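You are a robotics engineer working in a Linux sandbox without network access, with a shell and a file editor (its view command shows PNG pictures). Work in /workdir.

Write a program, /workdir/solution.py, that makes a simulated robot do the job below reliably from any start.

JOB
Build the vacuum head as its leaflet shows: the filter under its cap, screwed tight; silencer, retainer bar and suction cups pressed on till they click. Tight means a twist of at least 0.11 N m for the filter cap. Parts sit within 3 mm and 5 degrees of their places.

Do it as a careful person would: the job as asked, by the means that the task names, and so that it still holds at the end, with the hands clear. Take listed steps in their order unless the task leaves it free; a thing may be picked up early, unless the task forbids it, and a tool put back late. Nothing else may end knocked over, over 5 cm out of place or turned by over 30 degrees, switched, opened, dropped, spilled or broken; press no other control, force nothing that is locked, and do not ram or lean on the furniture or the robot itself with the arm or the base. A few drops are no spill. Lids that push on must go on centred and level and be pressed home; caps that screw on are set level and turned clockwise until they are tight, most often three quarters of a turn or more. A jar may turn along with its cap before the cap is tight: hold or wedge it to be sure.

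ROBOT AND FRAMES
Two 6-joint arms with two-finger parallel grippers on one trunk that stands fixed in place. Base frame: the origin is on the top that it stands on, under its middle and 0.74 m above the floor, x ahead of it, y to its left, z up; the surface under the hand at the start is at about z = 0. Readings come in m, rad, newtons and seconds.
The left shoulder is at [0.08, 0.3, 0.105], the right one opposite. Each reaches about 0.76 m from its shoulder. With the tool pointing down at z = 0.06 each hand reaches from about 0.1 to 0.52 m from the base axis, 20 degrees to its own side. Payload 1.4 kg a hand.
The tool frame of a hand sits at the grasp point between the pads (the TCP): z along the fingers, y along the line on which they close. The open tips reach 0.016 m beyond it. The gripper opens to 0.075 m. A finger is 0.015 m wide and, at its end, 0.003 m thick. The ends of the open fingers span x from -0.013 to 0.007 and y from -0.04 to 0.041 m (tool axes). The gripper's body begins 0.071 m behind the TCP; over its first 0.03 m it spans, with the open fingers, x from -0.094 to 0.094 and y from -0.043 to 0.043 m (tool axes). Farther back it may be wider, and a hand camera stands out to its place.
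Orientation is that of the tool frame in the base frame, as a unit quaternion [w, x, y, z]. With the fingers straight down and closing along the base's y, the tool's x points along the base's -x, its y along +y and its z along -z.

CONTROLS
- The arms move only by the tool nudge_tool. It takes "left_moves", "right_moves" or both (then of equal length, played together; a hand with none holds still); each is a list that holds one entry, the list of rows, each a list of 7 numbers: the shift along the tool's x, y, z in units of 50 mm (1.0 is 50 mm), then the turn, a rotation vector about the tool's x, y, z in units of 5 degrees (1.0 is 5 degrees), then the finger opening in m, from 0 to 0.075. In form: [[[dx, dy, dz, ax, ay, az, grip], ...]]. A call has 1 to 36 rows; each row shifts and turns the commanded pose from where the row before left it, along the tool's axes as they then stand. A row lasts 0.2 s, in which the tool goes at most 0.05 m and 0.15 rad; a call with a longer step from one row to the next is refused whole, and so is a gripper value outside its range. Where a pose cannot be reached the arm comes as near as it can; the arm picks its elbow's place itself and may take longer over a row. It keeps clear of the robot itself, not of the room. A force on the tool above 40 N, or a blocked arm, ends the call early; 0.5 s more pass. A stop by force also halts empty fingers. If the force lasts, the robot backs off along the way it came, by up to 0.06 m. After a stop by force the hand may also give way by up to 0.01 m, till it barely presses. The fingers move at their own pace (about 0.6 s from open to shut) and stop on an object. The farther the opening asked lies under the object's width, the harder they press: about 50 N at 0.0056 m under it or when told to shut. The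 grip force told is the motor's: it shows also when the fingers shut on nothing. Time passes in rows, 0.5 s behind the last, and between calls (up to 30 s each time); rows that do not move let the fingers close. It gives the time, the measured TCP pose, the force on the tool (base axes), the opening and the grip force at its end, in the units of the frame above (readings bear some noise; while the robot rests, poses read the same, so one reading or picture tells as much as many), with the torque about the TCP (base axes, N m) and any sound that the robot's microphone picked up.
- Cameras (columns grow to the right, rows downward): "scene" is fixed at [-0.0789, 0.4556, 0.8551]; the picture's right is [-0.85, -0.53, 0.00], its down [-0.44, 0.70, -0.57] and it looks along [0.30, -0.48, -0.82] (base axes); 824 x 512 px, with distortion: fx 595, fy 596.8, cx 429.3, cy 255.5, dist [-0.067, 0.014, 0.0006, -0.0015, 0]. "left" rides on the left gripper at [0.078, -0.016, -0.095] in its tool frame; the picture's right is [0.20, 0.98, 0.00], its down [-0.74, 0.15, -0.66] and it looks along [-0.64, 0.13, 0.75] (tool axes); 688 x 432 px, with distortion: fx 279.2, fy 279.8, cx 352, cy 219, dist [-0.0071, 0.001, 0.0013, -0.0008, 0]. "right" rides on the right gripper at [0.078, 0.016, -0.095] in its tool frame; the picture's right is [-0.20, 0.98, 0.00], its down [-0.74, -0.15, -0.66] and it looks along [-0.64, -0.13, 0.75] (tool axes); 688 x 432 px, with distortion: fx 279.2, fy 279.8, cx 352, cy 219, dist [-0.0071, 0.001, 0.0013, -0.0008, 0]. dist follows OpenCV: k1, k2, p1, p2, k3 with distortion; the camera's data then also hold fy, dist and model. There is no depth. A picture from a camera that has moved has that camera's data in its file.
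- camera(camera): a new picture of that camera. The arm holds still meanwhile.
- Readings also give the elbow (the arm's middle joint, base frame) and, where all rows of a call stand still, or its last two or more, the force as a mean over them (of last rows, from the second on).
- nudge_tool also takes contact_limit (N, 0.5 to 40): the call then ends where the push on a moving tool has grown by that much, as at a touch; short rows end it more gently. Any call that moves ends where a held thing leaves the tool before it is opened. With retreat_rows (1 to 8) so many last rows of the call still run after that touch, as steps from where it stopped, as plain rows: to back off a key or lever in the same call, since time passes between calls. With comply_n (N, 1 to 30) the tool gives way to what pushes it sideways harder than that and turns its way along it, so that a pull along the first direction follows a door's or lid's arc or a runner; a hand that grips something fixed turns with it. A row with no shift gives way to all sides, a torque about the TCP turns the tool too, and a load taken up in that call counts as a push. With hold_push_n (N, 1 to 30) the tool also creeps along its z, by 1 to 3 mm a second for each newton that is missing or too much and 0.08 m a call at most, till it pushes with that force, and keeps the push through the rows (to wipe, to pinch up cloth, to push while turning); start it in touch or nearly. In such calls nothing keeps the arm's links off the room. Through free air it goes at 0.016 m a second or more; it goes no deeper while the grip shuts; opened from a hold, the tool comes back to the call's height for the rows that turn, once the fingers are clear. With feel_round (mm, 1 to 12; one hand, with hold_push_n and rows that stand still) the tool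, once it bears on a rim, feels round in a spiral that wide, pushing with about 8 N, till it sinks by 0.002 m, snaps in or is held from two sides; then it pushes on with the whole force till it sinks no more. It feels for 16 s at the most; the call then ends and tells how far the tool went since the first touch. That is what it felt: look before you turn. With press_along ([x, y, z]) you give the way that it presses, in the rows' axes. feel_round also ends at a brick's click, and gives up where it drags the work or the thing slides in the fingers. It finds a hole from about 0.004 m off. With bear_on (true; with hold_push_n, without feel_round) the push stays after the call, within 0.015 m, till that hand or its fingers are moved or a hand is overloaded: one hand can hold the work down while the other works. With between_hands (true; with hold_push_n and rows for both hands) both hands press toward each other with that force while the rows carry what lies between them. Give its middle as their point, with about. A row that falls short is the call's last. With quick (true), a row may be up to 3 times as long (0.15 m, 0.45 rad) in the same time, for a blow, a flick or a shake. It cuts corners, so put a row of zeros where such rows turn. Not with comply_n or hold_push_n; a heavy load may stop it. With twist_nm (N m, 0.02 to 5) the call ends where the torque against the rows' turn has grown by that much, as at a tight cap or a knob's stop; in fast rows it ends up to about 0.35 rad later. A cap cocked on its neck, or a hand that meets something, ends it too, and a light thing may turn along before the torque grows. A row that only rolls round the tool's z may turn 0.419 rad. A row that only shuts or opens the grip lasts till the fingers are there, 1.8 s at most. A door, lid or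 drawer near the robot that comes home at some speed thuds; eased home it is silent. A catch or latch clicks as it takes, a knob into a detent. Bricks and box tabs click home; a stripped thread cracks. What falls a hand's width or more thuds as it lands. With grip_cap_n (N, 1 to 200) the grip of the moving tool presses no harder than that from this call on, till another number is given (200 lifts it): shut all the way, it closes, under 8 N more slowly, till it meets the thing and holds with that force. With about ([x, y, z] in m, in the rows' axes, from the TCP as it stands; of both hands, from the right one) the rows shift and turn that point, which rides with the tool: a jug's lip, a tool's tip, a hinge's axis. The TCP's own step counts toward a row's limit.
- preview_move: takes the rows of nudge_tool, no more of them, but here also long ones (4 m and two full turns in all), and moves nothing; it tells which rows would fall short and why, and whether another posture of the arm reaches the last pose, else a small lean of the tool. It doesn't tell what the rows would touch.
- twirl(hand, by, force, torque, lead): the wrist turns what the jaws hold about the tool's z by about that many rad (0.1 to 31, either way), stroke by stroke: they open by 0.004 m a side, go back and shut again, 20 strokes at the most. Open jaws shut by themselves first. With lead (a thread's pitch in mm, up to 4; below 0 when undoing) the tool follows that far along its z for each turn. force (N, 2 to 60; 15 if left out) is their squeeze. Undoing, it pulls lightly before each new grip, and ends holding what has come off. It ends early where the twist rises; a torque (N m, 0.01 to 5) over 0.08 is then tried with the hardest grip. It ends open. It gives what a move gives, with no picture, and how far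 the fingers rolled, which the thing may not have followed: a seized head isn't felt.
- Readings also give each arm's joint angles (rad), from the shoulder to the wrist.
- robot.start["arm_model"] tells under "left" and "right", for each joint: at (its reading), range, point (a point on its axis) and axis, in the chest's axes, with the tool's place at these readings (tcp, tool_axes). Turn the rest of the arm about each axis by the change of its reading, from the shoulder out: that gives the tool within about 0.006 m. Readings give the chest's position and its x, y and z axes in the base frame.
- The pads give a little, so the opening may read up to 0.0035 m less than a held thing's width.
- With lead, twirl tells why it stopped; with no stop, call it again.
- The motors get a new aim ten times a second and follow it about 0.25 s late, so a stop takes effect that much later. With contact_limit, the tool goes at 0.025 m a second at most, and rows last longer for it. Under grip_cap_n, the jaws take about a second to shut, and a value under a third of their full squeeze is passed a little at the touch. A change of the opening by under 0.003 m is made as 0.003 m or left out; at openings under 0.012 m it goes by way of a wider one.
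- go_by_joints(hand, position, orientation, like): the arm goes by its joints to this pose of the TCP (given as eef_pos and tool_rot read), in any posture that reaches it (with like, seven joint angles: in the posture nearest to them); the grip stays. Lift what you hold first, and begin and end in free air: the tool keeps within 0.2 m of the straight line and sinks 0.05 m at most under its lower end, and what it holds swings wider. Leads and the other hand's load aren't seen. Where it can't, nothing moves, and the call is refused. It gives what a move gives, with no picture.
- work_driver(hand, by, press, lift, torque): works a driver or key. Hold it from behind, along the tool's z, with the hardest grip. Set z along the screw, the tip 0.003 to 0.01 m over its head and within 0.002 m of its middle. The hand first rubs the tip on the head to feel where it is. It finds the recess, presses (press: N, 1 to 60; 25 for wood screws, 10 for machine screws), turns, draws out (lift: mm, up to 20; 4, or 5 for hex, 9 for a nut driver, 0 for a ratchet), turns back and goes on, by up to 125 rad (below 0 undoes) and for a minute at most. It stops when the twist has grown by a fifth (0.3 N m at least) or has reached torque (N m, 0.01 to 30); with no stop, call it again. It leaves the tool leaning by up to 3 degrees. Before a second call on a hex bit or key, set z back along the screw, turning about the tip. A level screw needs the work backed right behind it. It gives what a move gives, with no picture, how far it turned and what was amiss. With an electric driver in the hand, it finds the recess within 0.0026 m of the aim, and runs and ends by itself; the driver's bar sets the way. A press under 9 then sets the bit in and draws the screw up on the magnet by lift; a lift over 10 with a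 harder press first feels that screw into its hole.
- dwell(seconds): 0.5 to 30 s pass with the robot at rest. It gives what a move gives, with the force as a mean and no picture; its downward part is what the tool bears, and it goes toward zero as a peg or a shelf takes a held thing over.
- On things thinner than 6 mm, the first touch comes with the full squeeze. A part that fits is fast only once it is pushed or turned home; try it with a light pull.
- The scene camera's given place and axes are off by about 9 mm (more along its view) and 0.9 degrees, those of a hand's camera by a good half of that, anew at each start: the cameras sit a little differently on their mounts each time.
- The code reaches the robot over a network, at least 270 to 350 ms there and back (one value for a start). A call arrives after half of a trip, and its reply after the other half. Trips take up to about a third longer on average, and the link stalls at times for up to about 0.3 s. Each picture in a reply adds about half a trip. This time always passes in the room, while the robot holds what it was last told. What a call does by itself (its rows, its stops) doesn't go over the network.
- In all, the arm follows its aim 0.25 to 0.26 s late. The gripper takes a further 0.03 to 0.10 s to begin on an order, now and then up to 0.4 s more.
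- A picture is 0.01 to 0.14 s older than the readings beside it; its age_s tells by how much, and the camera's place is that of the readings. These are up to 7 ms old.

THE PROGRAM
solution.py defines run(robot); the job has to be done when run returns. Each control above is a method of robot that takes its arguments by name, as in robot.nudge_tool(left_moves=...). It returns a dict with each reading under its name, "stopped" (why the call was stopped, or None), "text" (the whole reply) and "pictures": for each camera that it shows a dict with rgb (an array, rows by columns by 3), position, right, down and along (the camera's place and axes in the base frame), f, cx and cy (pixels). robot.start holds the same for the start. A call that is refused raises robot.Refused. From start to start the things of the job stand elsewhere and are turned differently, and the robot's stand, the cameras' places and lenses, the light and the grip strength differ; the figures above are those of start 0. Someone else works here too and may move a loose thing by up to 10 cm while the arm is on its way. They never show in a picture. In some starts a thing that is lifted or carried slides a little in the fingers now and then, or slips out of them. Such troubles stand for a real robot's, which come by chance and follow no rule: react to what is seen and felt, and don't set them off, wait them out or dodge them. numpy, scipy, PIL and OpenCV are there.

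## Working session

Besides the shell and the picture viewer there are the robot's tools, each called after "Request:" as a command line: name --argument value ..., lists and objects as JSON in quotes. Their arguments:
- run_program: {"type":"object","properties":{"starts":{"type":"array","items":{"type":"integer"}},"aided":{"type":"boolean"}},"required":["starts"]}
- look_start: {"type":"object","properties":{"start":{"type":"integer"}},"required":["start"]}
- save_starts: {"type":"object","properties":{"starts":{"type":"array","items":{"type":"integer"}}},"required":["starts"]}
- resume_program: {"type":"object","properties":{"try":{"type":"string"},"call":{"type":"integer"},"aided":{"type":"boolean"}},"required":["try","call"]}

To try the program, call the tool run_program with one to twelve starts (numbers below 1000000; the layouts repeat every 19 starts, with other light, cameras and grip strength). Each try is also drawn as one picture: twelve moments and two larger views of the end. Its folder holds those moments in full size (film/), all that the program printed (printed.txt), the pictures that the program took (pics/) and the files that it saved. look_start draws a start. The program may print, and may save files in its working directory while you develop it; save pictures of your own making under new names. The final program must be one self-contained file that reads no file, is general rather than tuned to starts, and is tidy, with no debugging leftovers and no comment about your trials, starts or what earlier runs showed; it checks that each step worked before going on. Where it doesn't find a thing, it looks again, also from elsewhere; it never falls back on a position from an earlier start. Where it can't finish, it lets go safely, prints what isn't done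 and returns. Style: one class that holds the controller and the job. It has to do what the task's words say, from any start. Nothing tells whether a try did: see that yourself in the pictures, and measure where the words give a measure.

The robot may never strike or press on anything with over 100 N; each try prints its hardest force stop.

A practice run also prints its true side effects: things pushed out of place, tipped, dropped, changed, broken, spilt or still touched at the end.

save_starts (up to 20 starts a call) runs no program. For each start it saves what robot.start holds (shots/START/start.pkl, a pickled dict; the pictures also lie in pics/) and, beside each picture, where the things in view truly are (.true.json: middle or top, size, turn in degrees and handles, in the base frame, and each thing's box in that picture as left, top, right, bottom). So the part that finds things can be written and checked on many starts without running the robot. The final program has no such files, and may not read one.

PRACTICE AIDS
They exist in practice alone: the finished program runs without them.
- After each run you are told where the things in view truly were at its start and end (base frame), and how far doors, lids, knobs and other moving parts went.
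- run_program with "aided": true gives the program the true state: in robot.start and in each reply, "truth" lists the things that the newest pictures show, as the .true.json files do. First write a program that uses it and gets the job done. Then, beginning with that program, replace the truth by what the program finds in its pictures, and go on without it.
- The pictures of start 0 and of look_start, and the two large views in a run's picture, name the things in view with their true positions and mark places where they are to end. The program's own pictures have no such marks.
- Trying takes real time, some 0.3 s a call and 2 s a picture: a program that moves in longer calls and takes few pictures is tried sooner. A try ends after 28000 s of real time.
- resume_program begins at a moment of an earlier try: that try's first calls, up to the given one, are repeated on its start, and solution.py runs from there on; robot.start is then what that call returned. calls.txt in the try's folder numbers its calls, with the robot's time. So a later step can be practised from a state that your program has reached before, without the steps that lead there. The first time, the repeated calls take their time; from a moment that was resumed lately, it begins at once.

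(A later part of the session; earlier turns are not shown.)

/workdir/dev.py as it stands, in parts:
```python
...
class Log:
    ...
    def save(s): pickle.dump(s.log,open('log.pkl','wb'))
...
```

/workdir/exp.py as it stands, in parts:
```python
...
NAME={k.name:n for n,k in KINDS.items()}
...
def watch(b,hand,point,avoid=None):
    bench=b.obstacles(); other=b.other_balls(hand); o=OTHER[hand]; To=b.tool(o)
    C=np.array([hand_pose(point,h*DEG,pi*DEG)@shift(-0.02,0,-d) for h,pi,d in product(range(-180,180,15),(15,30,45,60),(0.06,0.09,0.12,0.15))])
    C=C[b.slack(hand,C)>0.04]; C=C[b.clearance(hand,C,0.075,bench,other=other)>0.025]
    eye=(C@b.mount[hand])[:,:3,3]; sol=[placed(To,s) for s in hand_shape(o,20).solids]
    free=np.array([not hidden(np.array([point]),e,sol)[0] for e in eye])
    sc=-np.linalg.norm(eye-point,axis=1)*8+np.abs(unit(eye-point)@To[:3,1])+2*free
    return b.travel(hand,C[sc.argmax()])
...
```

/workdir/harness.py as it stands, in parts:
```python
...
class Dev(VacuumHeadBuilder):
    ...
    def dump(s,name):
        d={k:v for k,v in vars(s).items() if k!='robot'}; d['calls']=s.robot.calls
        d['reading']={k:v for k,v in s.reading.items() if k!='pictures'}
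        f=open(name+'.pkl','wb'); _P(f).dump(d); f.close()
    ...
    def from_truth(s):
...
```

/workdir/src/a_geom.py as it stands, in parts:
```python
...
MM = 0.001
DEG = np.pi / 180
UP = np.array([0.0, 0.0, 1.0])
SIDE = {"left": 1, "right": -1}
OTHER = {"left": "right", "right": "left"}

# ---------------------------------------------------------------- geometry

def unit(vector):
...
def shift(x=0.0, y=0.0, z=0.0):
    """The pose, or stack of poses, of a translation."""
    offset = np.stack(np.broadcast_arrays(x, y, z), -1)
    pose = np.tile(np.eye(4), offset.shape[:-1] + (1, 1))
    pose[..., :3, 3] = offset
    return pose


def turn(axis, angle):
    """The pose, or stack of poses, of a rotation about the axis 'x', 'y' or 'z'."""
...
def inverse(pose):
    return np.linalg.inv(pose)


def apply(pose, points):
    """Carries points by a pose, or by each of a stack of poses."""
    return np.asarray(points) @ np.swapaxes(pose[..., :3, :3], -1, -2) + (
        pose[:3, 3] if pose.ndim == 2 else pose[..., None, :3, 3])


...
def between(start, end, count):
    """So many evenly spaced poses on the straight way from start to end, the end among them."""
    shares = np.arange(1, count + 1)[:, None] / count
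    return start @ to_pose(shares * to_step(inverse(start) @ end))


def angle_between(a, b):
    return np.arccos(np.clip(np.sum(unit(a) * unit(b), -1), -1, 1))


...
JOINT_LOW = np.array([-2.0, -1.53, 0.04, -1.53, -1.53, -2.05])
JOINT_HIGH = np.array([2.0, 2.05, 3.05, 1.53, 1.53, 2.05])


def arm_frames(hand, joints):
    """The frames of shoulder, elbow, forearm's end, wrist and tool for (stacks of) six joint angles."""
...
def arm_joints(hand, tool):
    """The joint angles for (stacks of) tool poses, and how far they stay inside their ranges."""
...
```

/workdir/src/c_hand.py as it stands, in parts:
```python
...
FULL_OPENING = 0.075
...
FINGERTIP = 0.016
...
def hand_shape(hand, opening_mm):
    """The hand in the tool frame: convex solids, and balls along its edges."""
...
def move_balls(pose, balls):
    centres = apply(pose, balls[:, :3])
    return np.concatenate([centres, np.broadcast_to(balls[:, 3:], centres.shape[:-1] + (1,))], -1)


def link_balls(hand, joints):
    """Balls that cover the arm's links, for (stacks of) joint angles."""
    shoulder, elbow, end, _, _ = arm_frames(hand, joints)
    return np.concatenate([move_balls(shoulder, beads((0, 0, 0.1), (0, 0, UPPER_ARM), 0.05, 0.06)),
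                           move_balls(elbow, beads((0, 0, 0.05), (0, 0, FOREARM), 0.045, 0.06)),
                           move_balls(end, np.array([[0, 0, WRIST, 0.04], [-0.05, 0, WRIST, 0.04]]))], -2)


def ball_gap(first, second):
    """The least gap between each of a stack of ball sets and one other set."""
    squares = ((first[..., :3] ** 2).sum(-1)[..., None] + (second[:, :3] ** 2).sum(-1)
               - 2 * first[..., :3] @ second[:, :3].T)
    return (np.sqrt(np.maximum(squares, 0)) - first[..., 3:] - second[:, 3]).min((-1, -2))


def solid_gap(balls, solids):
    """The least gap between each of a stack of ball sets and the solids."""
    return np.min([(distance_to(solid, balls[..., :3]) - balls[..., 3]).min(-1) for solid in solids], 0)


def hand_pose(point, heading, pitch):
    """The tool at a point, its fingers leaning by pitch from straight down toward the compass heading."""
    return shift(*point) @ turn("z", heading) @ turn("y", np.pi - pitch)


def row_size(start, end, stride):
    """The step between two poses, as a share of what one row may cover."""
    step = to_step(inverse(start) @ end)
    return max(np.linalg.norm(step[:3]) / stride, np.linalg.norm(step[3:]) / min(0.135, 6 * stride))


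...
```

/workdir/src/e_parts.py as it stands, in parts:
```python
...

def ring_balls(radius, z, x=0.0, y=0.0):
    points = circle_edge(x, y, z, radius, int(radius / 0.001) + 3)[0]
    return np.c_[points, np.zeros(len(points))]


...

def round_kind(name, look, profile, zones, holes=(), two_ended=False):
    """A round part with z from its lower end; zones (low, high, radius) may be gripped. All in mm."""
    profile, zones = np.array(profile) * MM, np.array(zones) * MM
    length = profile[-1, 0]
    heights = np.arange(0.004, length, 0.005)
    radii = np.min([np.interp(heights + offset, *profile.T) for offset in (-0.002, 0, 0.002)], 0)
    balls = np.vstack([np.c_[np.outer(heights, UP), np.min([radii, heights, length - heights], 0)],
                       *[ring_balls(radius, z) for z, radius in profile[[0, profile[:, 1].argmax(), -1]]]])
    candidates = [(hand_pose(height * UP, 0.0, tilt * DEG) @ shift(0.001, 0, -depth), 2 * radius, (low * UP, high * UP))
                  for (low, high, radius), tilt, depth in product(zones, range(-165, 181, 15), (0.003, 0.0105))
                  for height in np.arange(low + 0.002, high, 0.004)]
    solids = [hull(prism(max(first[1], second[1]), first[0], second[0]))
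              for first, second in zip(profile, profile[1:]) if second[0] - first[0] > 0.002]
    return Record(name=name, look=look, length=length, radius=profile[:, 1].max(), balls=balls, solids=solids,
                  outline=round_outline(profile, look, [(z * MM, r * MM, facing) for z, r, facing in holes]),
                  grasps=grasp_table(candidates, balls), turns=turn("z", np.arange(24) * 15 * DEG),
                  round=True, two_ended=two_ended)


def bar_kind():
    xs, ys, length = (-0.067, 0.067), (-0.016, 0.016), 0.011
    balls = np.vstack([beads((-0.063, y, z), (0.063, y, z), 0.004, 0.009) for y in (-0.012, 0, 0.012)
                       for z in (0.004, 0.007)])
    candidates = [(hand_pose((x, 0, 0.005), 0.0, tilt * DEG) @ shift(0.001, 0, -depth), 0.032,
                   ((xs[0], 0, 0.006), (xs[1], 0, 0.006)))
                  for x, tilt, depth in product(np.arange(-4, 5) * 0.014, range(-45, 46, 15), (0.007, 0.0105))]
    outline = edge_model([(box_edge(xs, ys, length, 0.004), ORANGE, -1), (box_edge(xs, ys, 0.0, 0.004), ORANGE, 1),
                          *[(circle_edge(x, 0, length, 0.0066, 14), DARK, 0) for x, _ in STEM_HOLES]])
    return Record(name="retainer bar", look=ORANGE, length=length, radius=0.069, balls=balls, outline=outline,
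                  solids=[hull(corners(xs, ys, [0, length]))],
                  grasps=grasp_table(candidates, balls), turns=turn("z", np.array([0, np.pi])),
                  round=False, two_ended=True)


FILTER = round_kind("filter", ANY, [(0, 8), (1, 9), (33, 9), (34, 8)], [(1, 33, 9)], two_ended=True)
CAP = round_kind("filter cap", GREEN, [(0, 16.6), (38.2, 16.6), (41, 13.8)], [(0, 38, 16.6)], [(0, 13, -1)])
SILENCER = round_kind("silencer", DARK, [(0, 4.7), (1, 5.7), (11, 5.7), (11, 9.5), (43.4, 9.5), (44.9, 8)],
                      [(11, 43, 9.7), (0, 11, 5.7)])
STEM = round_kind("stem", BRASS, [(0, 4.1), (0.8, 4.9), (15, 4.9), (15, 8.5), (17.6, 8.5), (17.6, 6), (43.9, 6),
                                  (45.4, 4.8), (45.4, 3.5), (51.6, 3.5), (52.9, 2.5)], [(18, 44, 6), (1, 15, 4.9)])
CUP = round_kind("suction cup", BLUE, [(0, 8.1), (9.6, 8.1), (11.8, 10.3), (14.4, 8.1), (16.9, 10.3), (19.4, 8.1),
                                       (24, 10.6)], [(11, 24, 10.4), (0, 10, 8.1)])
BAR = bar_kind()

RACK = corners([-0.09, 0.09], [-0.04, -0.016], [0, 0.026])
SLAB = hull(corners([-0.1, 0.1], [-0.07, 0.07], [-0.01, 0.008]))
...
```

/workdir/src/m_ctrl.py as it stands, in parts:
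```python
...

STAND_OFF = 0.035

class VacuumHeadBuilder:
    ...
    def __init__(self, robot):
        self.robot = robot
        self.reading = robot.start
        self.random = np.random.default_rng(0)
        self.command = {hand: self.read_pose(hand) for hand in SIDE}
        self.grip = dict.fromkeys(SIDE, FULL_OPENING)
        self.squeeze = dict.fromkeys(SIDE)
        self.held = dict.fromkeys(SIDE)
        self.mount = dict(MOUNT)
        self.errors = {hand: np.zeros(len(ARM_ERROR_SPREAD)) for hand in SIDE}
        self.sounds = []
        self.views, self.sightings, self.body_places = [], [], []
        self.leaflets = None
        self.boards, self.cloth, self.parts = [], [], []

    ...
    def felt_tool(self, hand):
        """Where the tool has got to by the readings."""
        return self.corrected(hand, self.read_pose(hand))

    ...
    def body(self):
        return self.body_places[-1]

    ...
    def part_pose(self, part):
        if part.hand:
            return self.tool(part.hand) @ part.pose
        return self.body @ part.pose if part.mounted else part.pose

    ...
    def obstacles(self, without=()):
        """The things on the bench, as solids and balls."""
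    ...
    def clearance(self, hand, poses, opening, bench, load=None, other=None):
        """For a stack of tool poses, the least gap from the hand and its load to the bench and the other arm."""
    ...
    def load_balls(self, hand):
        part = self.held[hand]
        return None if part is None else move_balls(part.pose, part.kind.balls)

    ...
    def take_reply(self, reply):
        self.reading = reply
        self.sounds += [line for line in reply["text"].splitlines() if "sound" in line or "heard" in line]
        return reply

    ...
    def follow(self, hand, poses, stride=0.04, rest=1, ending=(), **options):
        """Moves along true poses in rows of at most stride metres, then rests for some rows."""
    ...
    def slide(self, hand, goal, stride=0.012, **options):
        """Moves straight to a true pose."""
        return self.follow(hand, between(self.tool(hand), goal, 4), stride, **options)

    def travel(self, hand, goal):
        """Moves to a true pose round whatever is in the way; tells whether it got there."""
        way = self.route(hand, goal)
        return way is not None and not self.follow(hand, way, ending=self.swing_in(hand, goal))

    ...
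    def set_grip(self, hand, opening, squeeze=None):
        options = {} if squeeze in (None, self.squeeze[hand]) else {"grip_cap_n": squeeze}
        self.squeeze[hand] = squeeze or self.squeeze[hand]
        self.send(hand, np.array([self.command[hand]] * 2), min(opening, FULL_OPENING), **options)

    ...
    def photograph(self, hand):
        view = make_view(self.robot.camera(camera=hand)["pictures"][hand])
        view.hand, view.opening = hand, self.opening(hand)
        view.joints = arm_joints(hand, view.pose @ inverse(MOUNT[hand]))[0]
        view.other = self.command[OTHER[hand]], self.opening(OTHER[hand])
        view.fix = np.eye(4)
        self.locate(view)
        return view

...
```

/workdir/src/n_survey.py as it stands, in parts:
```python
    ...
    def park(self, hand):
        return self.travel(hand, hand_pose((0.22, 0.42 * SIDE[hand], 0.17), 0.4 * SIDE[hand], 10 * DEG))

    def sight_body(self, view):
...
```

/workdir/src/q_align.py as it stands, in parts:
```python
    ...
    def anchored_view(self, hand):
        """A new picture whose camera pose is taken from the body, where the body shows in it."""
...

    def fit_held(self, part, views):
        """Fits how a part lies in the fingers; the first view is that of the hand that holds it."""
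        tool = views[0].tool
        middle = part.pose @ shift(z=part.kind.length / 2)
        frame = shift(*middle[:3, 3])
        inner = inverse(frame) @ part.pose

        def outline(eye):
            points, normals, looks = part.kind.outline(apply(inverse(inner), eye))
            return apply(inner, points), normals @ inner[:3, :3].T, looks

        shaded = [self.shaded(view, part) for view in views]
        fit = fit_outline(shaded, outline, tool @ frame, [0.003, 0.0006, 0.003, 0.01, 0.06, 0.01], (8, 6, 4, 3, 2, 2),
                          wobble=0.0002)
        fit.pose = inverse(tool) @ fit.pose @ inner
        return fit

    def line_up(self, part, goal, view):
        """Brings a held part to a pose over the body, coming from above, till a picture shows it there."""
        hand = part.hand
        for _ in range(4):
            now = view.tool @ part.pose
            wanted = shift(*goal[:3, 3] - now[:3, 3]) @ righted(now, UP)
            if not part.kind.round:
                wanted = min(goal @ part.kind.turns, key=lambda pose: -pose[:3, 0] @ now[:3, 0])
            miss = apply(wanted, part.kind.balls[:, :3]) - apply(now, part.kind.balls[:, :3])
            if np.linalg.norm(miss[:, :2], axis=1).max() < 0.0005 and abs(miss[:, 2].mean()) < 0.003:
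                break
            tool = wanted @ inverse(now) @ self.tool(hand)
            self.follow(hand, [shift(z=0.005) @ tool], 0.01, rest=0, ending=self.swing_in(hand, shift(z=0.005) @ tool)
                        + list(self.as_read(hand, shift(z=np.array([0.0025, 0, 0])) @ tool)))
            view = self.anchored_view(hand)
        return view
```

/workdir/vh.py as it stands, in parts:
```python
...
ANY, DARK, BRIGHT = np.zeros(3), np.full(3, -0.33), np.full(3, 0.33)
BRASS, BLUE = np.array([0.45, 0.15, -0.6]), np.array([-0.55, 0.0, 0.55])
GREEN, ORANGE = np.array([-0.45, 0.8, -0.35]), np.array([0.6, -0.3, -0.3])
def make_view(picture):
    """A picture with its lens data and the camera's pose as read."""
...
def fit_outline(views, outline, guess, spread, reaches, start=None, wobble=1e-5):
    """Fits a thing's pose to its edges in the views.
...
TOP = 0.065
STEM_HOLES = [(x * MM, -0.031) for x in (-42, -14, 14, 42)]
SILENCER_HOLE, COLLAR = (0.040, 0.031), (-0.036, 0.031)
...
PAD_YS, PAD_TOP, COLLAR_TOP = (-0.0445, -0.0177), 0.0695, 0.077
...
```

```bash
cd /workdir; python3 - <<'EOF'
import re
def sub(path,a,b):
    s=open(path).read(); assert s.count(a)==1,(path,a,s.count(a)); open(path,'w').write(s.replace(a,b))
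sub('src/a_geom.py','''# ---------------------------------------------------------------- geometry
''','''def require(condition, setback):
    """Ends the present attempt at a step unless the condition holds."""
    if not condition:
        raise RuntimeError(setback)


# ---------------------------------------------------------------- geometry
''')
sub('src/a_geom.py','''JOINT_HIGH = np.array([2.0, 2.05, 3.05, 1.53, 1.53, 2.05])
''','''JOINT_HIGH = np.array([2.0, 2.05, 3.05, 1.53, 1.53, 2.05])
JOINT_STIFFNESS = np.array([300.0, 300.0, 300.0, 10.0, 10.0, 10.0])  # N m for each rad
''')
sub('src/e_parts.py','''def ring_balls(''','''def fit_part(views, kind, pose, axes, spread, wobble, reaches=(8, 6, 4, 3, 2, 2)):
    """Fits a part's pose; spread is its uncertainty at its middle, along and round the axes of another pose."""
    frame = shift(*middle_of(kind, pose) - axes[:3, 3]) @ axes
    inner = inverse(frame) @ pose
    back = inverse(inner)

    def outline(eye):
        points, normals, looks = kind.outline(apply(back, eye))
        return apply(inner, points), normals @ back[:3, :3], looks

    fit = fit_outline(views, outline, frame, spread, reaches, wobble=wobble)
    fit.pose = fit.pose @ inner
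    return fit


def middle_of(kind, pose):
    return pose[..., :3, 3] + kind.length / 2 * pose[..., :3, 2]


def ring_balls(''')
sub('src/e_parts.py','def round_kind(name, look, profile,','def round_kind(name, look, squeeze, profile,')
sub('src/e_parts.py','return Record(name=name, look=look, length','return Record(name=name, look=look, squeeze=squeeze, length')
sub('src/e_parts.py','''look=ORANGE, length=length, radius=0.069, balls=balls, outline=outline,
                  solids''','''look=ORANGE, squeeze=45, length=length, radius=0.069, balls=balls,
                  outline=outline, solids''')
sub('src/e_parts.py','"filter", ANY,','"filter", ANY, 18,')
sub('src/e_parts.py','"filter cap", GREEN,','"filter cap", GREEN, 22,')
sub('src/e_parts.py','"silencer", DARK,','"silencer", DARK, 35,')
sub('src/e_parts.py','"stem", BRASS,','"stem", BRASS, 35,')
sub('src/e_parts.py','"suction cup", BLUE,','"suction cup", BLUE, 18,')
sub('src/e_parts.py','''RACK = corners''','''
def step(kind, place, height, entry, rest=0.0, snaps=False):
    """A part's seat on the body. The part meets its mate entry above the seat, and rests loosely at rest above it."""
    return Record(kind=kind, seat=shift(*place, height), entry=entry, rest=rest, snaps=snaps)


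STEPS = [step(FILTER, COLLAR, TOP, 0.012), step(CAP, COLLAR, TOP, 0.034, 0.005),
         step(SILENCER, SILENCER_HOLE, 0.054, 0.011, 0.0015, True),
         *[step(STEM, hole, 0.05, 0.015) for hole in STEM_HOLES],
         step(BAR, (0, STEM_HOLES[0][1]), PAD_TOP, 0.0335, 0.0015, True),
         *[step(CUP, hole, 0.0954, 0.0076, 0.0015, True) for hole in STEM_HOLES]]

RACK = corners''')
sub('src/m_ctrl.py','''        self.sounds += [line for line in reply["text"].splitlines() if "sound" in line or "heard" in line]
''','''        self.snaps += any(line.startswith("heard") and ("snap" in line or "click" in line)
                          for line in reply["text"].splitlines())
''')
sub('src/m_ctrl.py','self.sounds = []','self.snaps = 0')
sub('src/m_ctrl.py','STAND_OFF = 0.035','STAND_OFF = 0.04\nPICK_ROOM, RELEASE_ROOM = 0.012, 0.007\nHOVER = 0.004')
sub('src/m_ctrl.py','''        view = make_view(self.robot.camera(camera=hand)["pictures"][hand])
''','''        view = make_view(self.robot.camera(camera=hand)["pictures"][hand])
''')
sub('src/n_survey.py','''        return self.travel(hand, hand_pose((0.22, 0.42 * SIDE[hand], 0.17), 0.4 * SIDE[hand], 10 * DEG))
''','''        pose = hand_pose((0.22, 0.42 * SIDE[hand], 0.17), 0.4 * SIDE[hand], 10 * DEG)
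        return row_size(self.tool(hand), pose, 0.02) < 1 or self.travel(hand, pose)
''')
EOF
cat > src/p_plan.py <<'EOF'

    # ------------------------------------------------------------ choosing grasps

    def grasp_scores(self, hand, part, pose, rise, room, grasps=None):
        """Rates the tool at each (turn, grasp) of a part with this pose, which is also raised by rise.

        Gives the tool poses and their scores, which are minus infinity where the hand does not reach or
        does not fit with its fingers open by room.
        """
        grasps = grasps or part.kind.grasps
        tools = pose @ part.kind.turns[:, None] @ grasps.poses
        stations = np.array([tools, tools @ shift(z=-STAND_OFF), shift(z=rise) @ tools])
        slack, gaps = np.full(tools.shape[:2], -1.0), np.full(tools.shape[:2], -1.0)
        likely = (np.abs(tools[..., 2, 1]) < 0.2) & (tools[..., 2, 2] < -0.2)
        likely[likely] = arm_joints(hand, stations[:, likely])[1].min(0) > -0.12
        if likely.any():
            slack[likely] = self.slack(hand, stations[:, likely]).min(0)
        bench = self.obstacles([part])
        for width in np.unique(grasps.widths):
            chosen = (slack > 0.015) & (grasps.widths == width)
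            for station in stations[:2]:
                if chosen.any():
                    found = self.clearance(hand, station[chosen], width + room, bench)
                    gaps[chosen] = np.where(gaps[chosen] < 0, found, np.minimum(gaps[chosen], found))
                    chosen &= gaps > 0.001
        scores = (np.minimum(gaps, 0.006) / 0.004 + np.minimum(slack, 0.15) / 0.15 + grasps.overlaps / 0.01
                  + 1.5 * -tools[..., 2, 2] - 3 * np.abs(tools[..., 2, 1]))
        return tools, np.where(gaps > 0.001, scores, -np.inf)

    def seating_scores(self, hand, part, step, grasps=None):
        return self.grasp_scores(hand, part, self.body @ step.seat, step.entry + 3 * HOVER, RELEASE_ROOM, grasps)

    def present_grasp(self, part):
        return Record(poses=inverse(part.pose)[None], overlaps=np.zeros(1),
                      widths=np.array([max(self.opening(part.hand), part.width)]))

    def pairings(self, kind, giver, grasps, giving, taking):
        """Tries random pairs of grasps for a handover, given the scores of the giver's and the taker's grasps.

        Gives the indices of the giver's and the taker's grasp, the taker's pose on the part and the pair's score.
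        """
        if not (np.isfinite(giving).any() and np.isfinite(taking).any()):
            return np.zeros(0, int), np.zeros(0, int), np.zeros((0, 4, 4)), np.zeros(0)
        first, second = (self.random.choice(np.flatnonzero(np.isfinite(scores)), 4000) for scores in (giving, taking))
        poses = kind.turns[self.random.integers(len(kind.turns), size=4000)] @ kind.grasps.poses[second]
        relative = inverse(grasps.poses)[first] @ poses
        widths = np.rint(np.c_[grasps.widths[first], kind.grasps.widths[second] + PICK_ROOM] / MM).astype(int)
        scores = np.full(len(poses), -np.inf)
        for pair in np.unique(widths, axis=0):
            chosen = np.flatnonzero((widths == pair).all(1) & (relative[:, 2, 2] < 0.4))
            shapes = hand_shape(giver, pair[0]), hand_shape(OTHER[giver], pair[1])
            for chunk in np.array_split(chosen, len(chosen) // 200 + 1):
                fingers, bodies = hand_gaps(*shapes, relative[chunk])
                scores[chunk] = np.where((fingers > 0.003) & (bodies > 0.015), taking[second[chunk]]
                                         + np.minimum(fingers, 0.008) / 0.004 + np.minimum(bodies, 0.04) / 0.04, -np.inf)
        order = np.argsort(-scores)[:np.isfinite(scores).sum()]
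        return first[order], second[order], poses[order], scores[order]

    def grasp_worths(self, part, step):
        """Yields, for no, one and two handovers, how well each grasp of each hand leads to the seat."""
        kind = part.kind
        worth = {hand: self.seating_scores(hand, part, step)[1].max(0) for hand in SIDE}
        yield worth
        for _ in range(2):
            passed = {hand: worth[hand].copy() for hand in SIDE}
            for hand, _ in product(SIDE, range(2)):
                first, _, _, scores = self.pairings(kind, hand, kind.grasps, kind.grasps.widths, worth[OTHER[hand]])
                np.maximum.at(passed[hand], first, scores - 5)
            worth = passed
            yield worth

    def choose_pick(self, parts, worths):
        """The best (part, hand, tool pose on the part, width) to begin with, or None."""
        picks = [(part, hand, self.grasp_scores(hand, part, part.pose, 0.03, PICK_ROOM)[1] - part.misses)
                 for part, hand in product(parts, SIDE)]
        for worth in worths:
            part, hand, scores = max(picks, key=lambda pick: (pick[2] + worth[pick[1]]).max())
            scores = scores + worth[hand] + self.random.uniform(0, 0.4 * part.misses, scores.shape)
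            if np.isfinite(scores.max()):
                k, grasp = np.unravel_index(scores.argmax(), scores.shape)
                return part, hand, part.kind.turns[k] @ part.kind.grasps.poses[grasp], part.kind.grasps.widths[grasp]
        return None

    def handover_choices(self, part, step):
        """Yields ways to hand a part over: the giver's pose, the taker's pose on the part and the width there."""
        giver, taker, count = part.hand, OTHER[part.hand], 6000
        places = shift(*self.random.uniform([0.18, -0.12, 0.11], [0.36, 0.12, 0.22], (count, 3)).T)
        places[:, :3, :3] = Rotation.random(count, self.random).as_matrix()
        bench = self.obstacles()
        places = places[self.slack(giver, places) > 0.1]
        places = places[self.clearance(giver, places, self.opening(giver), bench, self.load_balls(giver)) > 0.025]
        for worth in self.grasp_worths(part, step):
            _, grasps, poses, _ = self.pairings(part.kind, giver, self.present_grasp(part), np.zeros(1), worth[taker])
            for grasp, pose in zip(grasps[:40], poses):
                width = part.kind.grasps.widths[grasp]
                tools = np.array([places @ part.pose @ pose @ shift(z=-back) for back in (0, STAND_OFF)])
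                slack = self.slack(taker, tools).min(0)
                for k in np.argsort(-np.minimum(slack, 0.3) + places[:, 2, 3])[:4]:
                    links = [link_balls(hand, arm_joints(hand, tool)[0])
                             for hand, tool in ((giver, places[k]), (taker, tools[0, k]))]
                    if (slack[k] > 0.1 and ball_gap(*links) > 0.03
                            and self.clearance(taker, tools[:, k], width + PICK_ROOM, bench).min() > 0.02):
                        yield places[k], pose, width
                        break
EOF
python3 - <<'EOF'
def sub(path,a,b):
    s=open(path).read(); assert s.count(a)==1,(path,a,s.count(a)); open(path,'w').write(s.replace(a,b))
sub('/workdir/src/c_hand.py','''def hand_pose(''','''def hand_gaps(first, second, poses):
    """The gaps between the fingers, and between the rest, of two hands with the second at poses in the first."""
    fingers, bodies = [], [ball_gap(move_balls(poses, second.camera), first.camera)]
    for fixed, moved, carry in ((first, second, poses), (second, first, inverse(poses))):
        edges = move_balls(carry, moved.edges)
        fingers.append(solid_gap(edges, fixed.solids[:4]))
        bodies += [solid_gap(edges, fixed.solids[4:]), solid_gap(move_balls(carry, moved.camera), fixed.solids)]
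    return np.min(fingers, 0), np.min(bodies, 0)


def hand_pose(''')
s=open('/workdir/src/q_align.py').read()
i=s.index('    def fit_held'); j=s.index('    def line_up')
s=s[:i]+'''    def fit_held(self, part, views, wobble):
        """Finds how a part lies in the fingers; the first view is that of the hand that holds it."""
        tool, shaded = views[0].tool, [self.shaded(view, part) for view in views]
        spread = [0.003, 0.0006, 0.003, 0.01, 0.06, 0.01]
        fit = fit_part(shaded, part.kind, tool @ part.pose, tool, spread, wobble)
        if fit.quality < 0.7:
            slips = [tool @ shift(x, 0, z) @ turn("y", angle * DEG) @ part.pose
                     for x, z, angle in product((-0.005, 0, 0.005), (-0.004, 0, 0.006), (-20, 0, 20))]
            fits = [fit_part(shaded, part.kind, pose, tool, spread, wobble, (8, 5, 3, 2)) for pose in slips]
            rival = max(fits, key=lambda other: other.quality * other.count)
            if rival.quality * rival.count > 1.15 * fit.quality * fit.count:
                fit = fit_part(shaded, part.kind, rival.pose, tool, spread, wobble)
        if fit.quality > 0.4:
            part.pose = inverse(tool) @ fit.pose
        return fit.quality > 0.4

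'''+s[j:]
open('/workdir/src/q_align.py','w').write(s.rstrip()+'\n')
EOF
cat > src/r_carry.py <<'EOF'

    # ------------------------------------------------------------ picking and carrying

    def go(self, hand, goal):
        """Travels to a pose, with the other hand out of the way if need be, and checks the load."""
        other = OTHER[hand]
        arrived = self.travel(hand, goal)
        if not arrived and not self.reading["stopped"] and not self.held[other] and self.park(other):
            arrived = self.travel(hand, goal)
        self.check_hold(hand)
        require(arrived, "the way is blocked")

    def check_hold(self, hand):
        part = self.held[hand]
        if part and self.reading["stopped"]:
            self.set_grip(hand, 0.0)
        if part and self.opening(hand) < 0.004:
            self.held[hand] = None
            self.forget(part)
            require(False, "it slipped out of the fingers")

    def forget(self, part):
        self.parts = [other for other in self.parts if other is not part]

    def close_on(self, hand, part, grasp, width):
        """Shuts the fingers and takes the part over if they stop on it."""
        self.set_grip(hand, 0.0, part.kind.squeeze)
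        if not 0.45 * width < self.opening(hand) < width + 0.006:
            return False
        part.hand, part.pose, part.width = hand, inverse(grasp), width
        self.held[hand] = part
        return True

    def back_off(self, hand, opening):
        """Opens the fingers and draws them back along their length."""
        self.set_grip(hand, opening)
        self.held[hand] = None
        self.slide(hand, self.tool(hand) @ shift(z=-STAND_OFF), rest=0)

    def pick(self, part, hand, grasp, width):
        self.park(OTHER[hand])
        self.set_grip(hand, width + PICK_ROOM)
        part.misses += 1
        self.go(hand, part.pose @ grasp @ shift(z=-STAND_OFF))
        fit = fit_part([self.shaded(self.photograph(hand), part)], part.kind, part.pose, np.eye(4),
                       [0.003, 0.003, 0.001, 0.02, 0.02, 0.05], 0.0001)
        if fit.quality < 0.4:
            self.forget(part)
            require(False, "it is no longer there")
        part.pose = fit.pose
        self.slide(hand, part.pose @ grasp @ shift(z=-0.02), 0.02, rest=0)
        blocked = self.slide(hand, part.pose @ grasp, 0.006, contact_limit=8)
        if blocked or not self.close_on(hand, part, grasp, width):
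            self.back_off(hand, width + PICK_ROOM)
            self.forget(part)
            require(False, "the fingers did not get hold of it")
        self.slide(hand, shift(z=0.03) @ self.tool(hand), 0.01)
        self.check_hold(hand)

    def hand_over(self, part, step):
        giver, taker = part.hand, OTHER[part.hand]
        self.park(taker)
        for _, (place, grasp, width) in zip(range(4), self.handover_choices(part, step)):
            self.go(giver, place)
            self.set_grip(taker, width + PICK_ROOM)
            if self.travel(taker, self.part_pose(part) @ grasp @ shift(z=-STAND_OFF)):
                break
        else:
            require(False, "there is no way to hand it over")
        views, expected = [self.photograph(giver), self.photograph(taker)], self.part_pose(part)
        self.check_hold(giver)
        require(self.fit_held(part, views, 0.0007), "it does not show in the fingers")
        pose = views[0].tool @ part.pose
        fit = fit_part([self.shaded(views[1], part)], part.kind, pose, pose, [0.0012] * 3 + [0.01] * 3, 0.0001)
        pose = fit.pose if fit.quality > 0.4 else pose
        require(np.linalg.norm((pose @ grasp - expected @ grasp)[:3, 3]) < 0.006, "it has slid in the fingers")
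        self.slide(taker, pose @ grasp @ shift(z=-0.02), 0.02, rest=0)
        blocked = self.slide(taker, pose @ grasp, 0.006, contact_limit=6)
        if blocked or not self.close_on(taker, part, grasp, width):
            self.back_off(taker, width + PICK_ROOM)
            require(False, "the other hand did not get hold of it")
        self.back_off(giver, self.opening(giver) + PICK_ROOM)
        self.check_hold(taker)

    def set_down(self, part):
        """Lowers a held part onto a free spot of the table, in as steady an attitude as it can, and lets go."""
        hand, bench, count = part.hand, self.obstacles(), 3000
        spots = np.c_[self.random.uniform([0.14, -0.42], [0.4, 0.42], (count, 2)), np.full(count, 0.004)]
        points = np.c_[spots, np.zeros(count)][:, None]
        room = np.minimum(solid_gap(points, bench.solids[1:]), ball_gap(points, bench.balls)) - part.kind.radius
        tools = (shift(*spots.T) @ turn("z", self.random.uniform(-np.pi, np.pi, count))
                 @ turn("y", np.pi + self.random.uniform(-0.5, 0.5, count)))
        load = move_balls(tools, self.load_balls(hand))
        lowest = np.minimum((load[..., 2] - load[..., 3]).min(1), tools[:, 2, 3] - FINGERTIP - 0.003)
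        tools = shift(z=-lowest) @ tools
        upright = np.abs((tools @ part.pose)[:, 2, 2])
        scores = np.minimum(room, 0.05) / 0.03 - np.minimum(np.arccos(upright), np.arcsin(upright) + 0.1)
        scores[self.slack(hand, np.array([tools, shift(z=0.05) @ tools])).min(0) < 0.03] = -np.inf
        for k in np.argsort(-scores)[:40]:
            if (np.isfinite(scores[k]) and self.clearance(hand, tools[[k]], part.width + PICK_ROOM, bench)[0] > 0.002
                    and self.travel(hand, shift(z=0.05) @ tools[k])):
                self.slide(hand, tools[k], 0.006, contact_limit=4)
                self.back_off(hand, self.opening(hand) + PICK_ROOM)
                self.forget(part)
                return
        self.check_hold(hand)

    def fetch(self, step):
        """Gets a part for the step into a hand that can seat it; gives the part and the tool's pose at the seat."""
        for _ in range(5):
            part = self.held["left"] or self.held["right"]
            if not part:
                parts = self.loose_parts(step.kind)
                choice = self.choose_pick(parts, self.grasp_worths(parts[0], step))
                require(choice, "no hand can get at it")
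                self.pick(*choice)
                continue
            tools, scores = self.seating_scores(part.hand, part, step, self.present_grasp(part))
            if np.isfinite(scores.max()):
                return part, tools[scores.argmax(), 0]
            self.hand_over(part, step)
        require(False, "no hand can bring it to its place")
EOF
cat > src/s_job.py <<'EOF'

    # ------------------------------------------------------------ seating

    def insert(self, part, step, tool):
        """Lowers a held part onto its mate till it rests there."""
        hand, watcher = part.hand, OTHER[part.hand]
        self.park(watcher)
        self.go(hand, shift(z=step.entry + 3 * HOVER) @ tool)
        view = self.anchored_view(hand)
        self.set_grip(watcher, FULL_OPENING)
        watching = self.watch(watcher, self.part_pose(part)[:3, 3], part, self.tool(hand)[:3, 1])
        for attempt in range(5):
            views = [view] + [self.anchored_view(watcher)] * watching
            self.check_hold(hand)
            require(self.fit_held(part, views, 0.0002), "it does not show in the fingers")
            aside = 0.0006 * attempt * np.array([np.cos(2.4 * attempt), np.sin(2.4 * attempt)])
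            view = self.line_up(part, shift(*aside, step.entry + HOVER) @ self.body @ step.seat, view)
            start = self.tool(hand)
            way_down = (inverse(self.body @ step.seat) @ view.tool @ part.pose)[2, 3] - step.rest
            if self.lower(hand, way_down):
                return
            self.slide(hand, start, 0.005)
            view = self.anchored_view(hand)
        require(False, "it does not go into its place")

    def lower(self, hand, depth):
        """Lowers the hand in short stages; tells whether it got down without being held up."""
        start, felt, unloaded = self.tool(hand), self.felt_tool(hand)[2, 3], self.force(hand)[2]
        for stage in np.linspace(0, depth, int(depth / 0.005) + 2)[1:]:
            self.slide(hand, shift(z=-stage) @ start, 0.002, rest=2)
            left = depth - (felt - self.felt_tool(hand)[2, 3])
            if left > 0.003 and (left - depth + stage > 0.003 or self.force(hand)[2] > unloaded + 6):
                return False
        return True

    def push(self, hand, point, most):
        """Pushes straight down with a point of the tool, harder and harder, till something snaps."""
        start, snaps = self.command[hand], self.snaps
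        joints = arm_joints(hand, start)[0]
        lever = (apply(arm_frames(hand, joints + 1e-5 * np.eye(6))[-1], [point])[:, 0, 2] - apply(start, point)[2]) / 1e-5
        for force in np.arange(4, 1.8 * most, 3):
            target = arm_frames(hand, joints - force * lever / JOINT_STIFFNESS)[-1]
            stopped = self.send(hand, np.array([*between(self.command[hand], target, 2), target, target]))
            if stopped or self.snaps > snaps or self.force(hand)[2] > most:
                break
        self.send(hand, between(self.command[hand], start, 6))
        return self.snaps > snaps

    def press(self, part, step):
        """Presses a part home with the fingertips."""
        top = self.body @ step.seat @ shift(z=part.kind.length + step.rest)
        opening = 0.0 if part.kind.round else 0.02
        tip = np.array([-0.001, 0, FINGERTIP])
        choices = []
        for hand in SIDE:
            tools = np.array([top @ hand_pose((0, 0, 0), heading * DEG, pitch * DEG) @ shift(*-tip) for heading, pitch
                              in product(range(0, 360, 15 if part.kind.round else 180), range(-45, 46, 5))])
            tools = tools[self.slack(hand, np.array([tools, shift(z=0.025) @ tools])).min(0) > 0.02]
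            if len(tools):
                tools = tools[self.clearance(hand, tools, opening, self.obstacles([part])) > 0.002]
                wrists = arm_frames(hand, arm_joints(hand, tools)[0])[2][:, :3, 3]
                choices += zip(angle_between(wrists - top[:3, 3], UP) - 0.3 * tools[:, 2, 2] ** 2,
                               [hand] * len(tools), tools)
        require(choices, "no hand can press on it")
        _, hand, tool = min(choices, key=lambda choice: choice[0])
        self.park(OTHER[hand])
        self.set_grip(hand, opening)
        self.go(hand, shift(z=0.025) @ tool)
        tool = self.tool(hand) @ inverse(self.anchored_view(hand).tool) @ tool
        self.slide(hand, tool, 0.004)
        snapped = self.push(hand, tip, 32)
        self.slide(hand, shift(z=0.025) @ tool)
        return snapped

    def screw_on(self, cap):
        """Turns the cap clockwise, stroke by stroke, till it resists; tells whether it did."""
        collar, width = self.body @ shift(*COLLAR, 0.098), 2 * CAP.radius + PICK_ROOM
        strokes = []
        for hand, tilt in product(SIDE, range(-30, 31, 10)):
            tools = (collar @ turn("z", np.arange(720, 0, -5) * DEG) @ hand_pose((0, 0, 0), 0.0, tilt * DEG)
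                     @ shift(0.001, 0, -0.003))
            stations = np.array([tools, tools @ shift(z=-STAND_OFF)])
            free = self.slack(hand, stations).min(0) > 0.02
            if free.any():
                free[free] = self.clearance(hand, tools[free], width, self.obstacles([cap])) > 0.006
            runs = np.flatnonzero(np.diff(np.r_[0, free, 0])).reshape(-1, 2)
            strokes += [(min(end - first, 36) - abs(tilt) / 5, hand, tools[first:end][:42]) for first, end in runs]
        require(strokes, "no hand can turn it")
        _, hand, stroke = max(strokes, key=lambda choice: choice[0])
        self.park(OTHER[hand])
        self.set_grip(hand, width)
        self.go(hand, stroke[0] @ shift(z=-STAND_OFF))
        stroke = shift(*(self.tool(hand) - self.anchored_view(hand).tool)[:3, 3]) @ stroke
        self.slide(hand, stroke[0], 0.006)
        turned, resisted = 0.0, 0
        while resisted < 2 and turned < 5:
            self.set_grip(hand, 0.0, CAP.squeeze)
            if not CAP.radius < self.opening(hand) < 2 * CAP.radius + 0.004:
                break
            stopped = self.follow(hand, stroke, 0.016, twist_nm=0.17)
            reached = np.linalg.norm(stroke - self.tool(hand), axis=(1, 2)).argmin()
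            resisted = resisted + 1 if stopped else 0
            turned += reached / 72
            self.set_grip(hand, width)
            stroke = shift(z=-0.001 * reached / 72) @ stroke
            self.follow(hand, stroke[reached::-1], 0.022)
        self.back_off(hand, width)
        return resisted >= 2

    def seat_offset(self, part, step):
        """How far above its seat pictures show a part that stands straight there; None if they don't."""
        seat = self.body @ step.seat
        hands = sorted(SIDE, key=lambda hand: np.linalg.norm(self.tool(hand)[:3, 3] - seat[:3, 3]))
        views = [self.shaded(self.anchored_view(hand), part) for hand in hands
                 if np.linalg.norm(self.tool(hand)[:3, 3] - seat[:3, 3]) < 0.25]
        fits = [fit_part(views, part.kind, shift(z=rise) @ seat, seat, [0.0007, 0.0007, 0.003, 0.02, 0.02, 0.01], 0.0002,
                         (5, 4, 3, 2, 2)) for rise in np.arange(0, step.entry, 0.005)]
        fit = max(fits, key=lambda fit: fit.quality)
        if fit.quality < 0.45 or angle_between(fit.pose[:3, 2], UP) > 6 * DEG:
            return None
        return fit.pose[2, 3] - seat[2, 3]

    def mount_part(self, step):
        part, tool = self.fetch(step)
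        hand = part.hand
        self.insert(part, step, tool)
        snapped = step.snaps and self.tool(hand)[2, 2] < -0.8 and self.push(hand, part.pose[:3, 3], 25)
        self.back_off(hand, max(self.opening(hand), part.width) + RELEASE_ROOM)
        part.hand, part.mounted, part.pose = None, True, shift(z=step.rest * (not snapped)) @ step.seat
        offset = self.seat_offset(part, step)
        require(offset is not None, "it is not in its place")
        if step.snaps and not snapped:
            require(self.press(part, step), "it did not click")
        if step.kind is CAP:
            require(self.screw_on(part), "it did not get tight")
        part.pose = step.seat
        self.seat_offset(part, step)
EOF
python3 build.py; cat > trace.py <<'EOF'
"""dev tracing subclass"""
from exp import *
import functools, time
def fmt(x):
    if isinstance(x,Record): return getattr(getattr(x,'kind',x),'name','R')
    if isinstance(x,np.ndarray): return 'T%s'%(x[:3,3]*1000).round().astype(int) if x.shape==(4,4) else 'A%s'%(x.shape,)
    if isinstance(x,float): return '%.4f'%x
    if isinstance(x,tuple): return '('+','.join(fmt(y) for y in x)+')'
    if isinstance(x,list): return 'L%d'%len(x)
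    return str(x)[:60]
class Traced(Dev):
    depth=0
    def log(s,*a): say('  '*s.depth+' '.join(str(x) for x in a))
    def take_reply(s,r):
        h=[l for l in r['text'].splitlines() if l.startswith('heard')]
        if h or r['stopped']: s.log('#%d'%s.robot.calls,'!!',h,r['stopped'])
        return super().take_reply(r)
    def true_rel(s,part):
        T=s.robot.truth
        if not T: return ''
        bt=[t for t in T if t['name']=='vacuum head body']
        if not bt: return ''
        B=inverse(shift(*bt[0]['centre'][:2])@turn('z',bt[0]['yaw']*DEG)); me=apply(inverse(s.body),middle_of(part.kind,s.part_pose(part)))
        c=[(apply(B,t['centre']),t) for t in T if t['name']==NAME[part.kind.name]]
        if not c: return ''
        p,t=min(c,key=lambda c:np.linalg.norm(c[0]-me)); return 'true %s tilt %s'%((p*1000).round(1),t['tilt'])
    def fit_held(s,part,views,wobble):
        old=part.pose; ok=super().fit_held(part,views,wobble); m=lambda P:middle_of(part.kind,P)
        s.log('held',len(views),[getattr(v,'anchored','-') for v in views],'d',((m(part.pose)-m(old))*1000).round(1),'ang %.1f'%np.degrees(angle_between(old[:3,2],part.pose[:3,2])),LAST[-1],'at',(m(inverse(s.body)@views[0].tool@part.pose)*1000).round(1),s.true_rel(part)); return ok
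    def line_up(s,part,goal,view):
        c=s.robot.calls; v=super().line_up(part,goal,view); P=inverse(s.body)@v.tool@part.pose
        s.log('lined',(s.robot.calls-c)//2,v.anchored,'miss',((v.tool@part.pose-goal)[:3,3]*1000).round(1),'at',(middle_of(part.kind,P)*1000).round(1),s.true_rel(part)); return v
    def seat_offset(s,part,step):
        o=super().seat_offset(part,step); s.log('seat offset',fmt(o),'q',LAST[-int(np.ceil(step.entry/0.005)):],s.true_rel(part)); return o
    def close_on(s,hand,part,grasp,width):
        e=inverse(s.tool(hand))@s.felt_tool(hand); ok=super().close_on(hand,part,grasp,width)
        s.log('close',hand,ok,'w %.1f of %.1f'%(s.opening(hand)*1000,width*1000),'N',s.reading[hand+'_gripper_force'],'err',(e[:3,3]*1000).round(1),'tilt %.0f'%np.degrees(angle_between(grasp[:3,2],-UP)),'h %.0f'%(grasp[2,3]*1000),LAST[-1]); return ok
    def send(s,hand,targets,grips=None,**k):
        r=super().send(hand,targets,grips,**k)
        if s.verbose: s.log('#%d'%s.robot.calls,'lag',((s.felt_tool(hand)-s.tool(hand))[:3,3]*1000).round(1),'z %.1f'%(s.felt_tool(hand)[2,3]*1000),'F',s.force(hand).round(1),'Tz',s.reading[hand+'_ft_torque'][2],'w',s.opening(hand))
        return r
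    verbose=0
LAST=['']
_fp=vh.fit_part
def _fit_part(*a,**k):
    f=_fp(*a,**k); LAST.append('q%.2f/%d'%(f.quality,f.count)); del LAST[:-30]; return f
vh.fit_part=_fit_part
def traced(name,verbose=0):
    def f(s,*a,**k):
        s.log('#%d t%.0f cpu%.0f'%(s.robot.calls,s.reading['time'],time.process_time()),name,*[fmt(x) for x in a]); s.depth+=1; s.verbose+=verbose
        try:
            r=getattr(super(Traced,s),name)(*a,**k)
            if r is not None and r is not True: s.log('->',fmt(r))
            return r
        except RuntimeError as e: s.log('SETBACK',e); raise
        finally: s.depth-=1; s.verbose-=verbose
    setattr(Traced,name,f)
for n in ('mount_part','pick','hand_over','insert','press','set_down','watch'): traced(n)
for n in ('lower','push','screw_on'): traced(n,1)
class Aided(Traced):
    def loose_parts(s,kind):
        return [p for p in s.parts if p.kind is kind and not p.mounted and not p.hand]
def session(robot,src,f,name='s',cls=Aided):
    robot=Log(robot); b=cls.load(robot,src)
    if not b.parts: b.from_truth(); b.leaflets=np.array([[-0.85,0,0.53,0.85*0.47]])
    for p in b.parts: p.misses=getattr(p,'misses',0)
    try: f(b)
    except Exception: say(traceback.format_exc())
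    say('calls',robot.calls); b.dump(name); robot.save()
EOF
mv trace.py tr.py
cat > solution.py <<'EOF'
import sys; sys.path.insert(0,'/workdir')
from tr import *
def f(b):
    h='right'; p=b.held[h]; p.width=0.0194
    b.send(h,np.array([b.command[h]]*2)); b.lower(h,0.0135)
    b.back_off(h,p.width+RELEASE_ROOM); p.hand,p.mounted,p.pose=None,True,STEPS[2].seat
    b.seat_offset(p,STEPS[2]); b.press(p,STEPS[2]); b.seat_offset(p,STEPS[2])
    for k,st in enumerate(STEPS[3:8]):
        b.mount_part(st); b.dump('s%d'%(k+3))
def run(robot): session(robot,'015_start0/s',f)
EOF
```

```text
(no output)
```

Request:
resume_program --try "015_start0" --call 255 --aided true

```text
start 0: the program ran to its end; ended at 907 s after 196 calls; force stops 0; side effects: none; picture: runs/018_start0/film.png
truly, at the start (base frame, m): vacuum head body middle [0.314, 0.008, 0.039], turned -6.0 degrees; cup stem middle [0.156, 0.168, 0.027], turned -162.0 degrees; cup stem middle [0.264, 0.373, 0.027], turned -146.0 degrees; cup stem middle [0.209, 0.141, 0.027], turned 53.0 degrees; air filter middle [0.166, -0.107, 0.017], turned 59.0 degrees; retainer bar middle [0.275, 0.26, 0.02], turned -90.0 degrees; suction cup middle [0.246, -0.334, 0.012], turned 97.0 degrees; suction cup middle [0.293, -0.102, 0.012], turned -73.0 degrees; suction cup middle [0.221, -0.22, 0.02], turned -141.0 degrees; suction cup middle [0.274, -0.203, 0.02], turned 91.0 degrees; filter cap middle [0.321, -0.252, 0.022], turned -3.0 degrees; silencer middle [0.354, -0.19, 0.01], turned -161.0 degrees; stem board middle [0.24, 0.26, 0.013], turned -90.0 degrees; box leaflet middle [0.571, -0.412, 0.133], turned -90.0 degrees; cup board middle [0.24, -0.22, 0.01], turned -90.0 degrees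; backup pack leaflet middle [0.571, 0.452, 0.133], turned -90.0 degrees
truly, at the end (base frame, m): vacuum head body middle [0.314, 0.008, 0.039], turned -6.0 degrees; cup stem middle [0.297, -0.021, 0.076], turned -33.0 degrees; cup stem middle [0.269, -0.019, 0.076], turned -91.0 degrees; cup stem middle [0.353, -0.027, 0.076], turned 154.0 degrees; cup stem middle [0.325, -0.025, 0.076], turned 46.0 degrees; retainer bar middle [0.311, -0.023, 0.075], turned -6.0 degrees; suction cup middle [0.246, -0.334, 0.012], turned 97.0 degrees; suction cup middle [0.293, -0.102, 0.012], turned -73.0 degrees; suction cup middle [0.221, -0.22, 0.02], turned -141.0 degrees; suction cup middle [0.274, -0.203, 0.02], turned 91.0 degrees; filter cap middle [0.282, 0.043, 0.086], turned -59.0 degrees; silencer middle [0.357, 0.034, 0.078], turned 37.0 degrees; teal t-shirt middle [0.315, -0.481, 0.011], its own corners (two of the hem, then the upper outer ends) [[0.435, -0.457, 0.013], [0.433, -0.522, 0.009], [0.347, -0.551, 0.009], [0.348, -0.408, 0.011]], the middle of its top edge [0.44, -0.478, 0.008], 28% lying open; cup board middle [0.24, -0.22, 0.01], turned -90.0 degrees; vacuum head leaflet middle [0.571, 0.02, 0.133], turned -90.0 degrees; stem board middle [0.24, 0.26, 0.013], turned -90.0 degrees
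```

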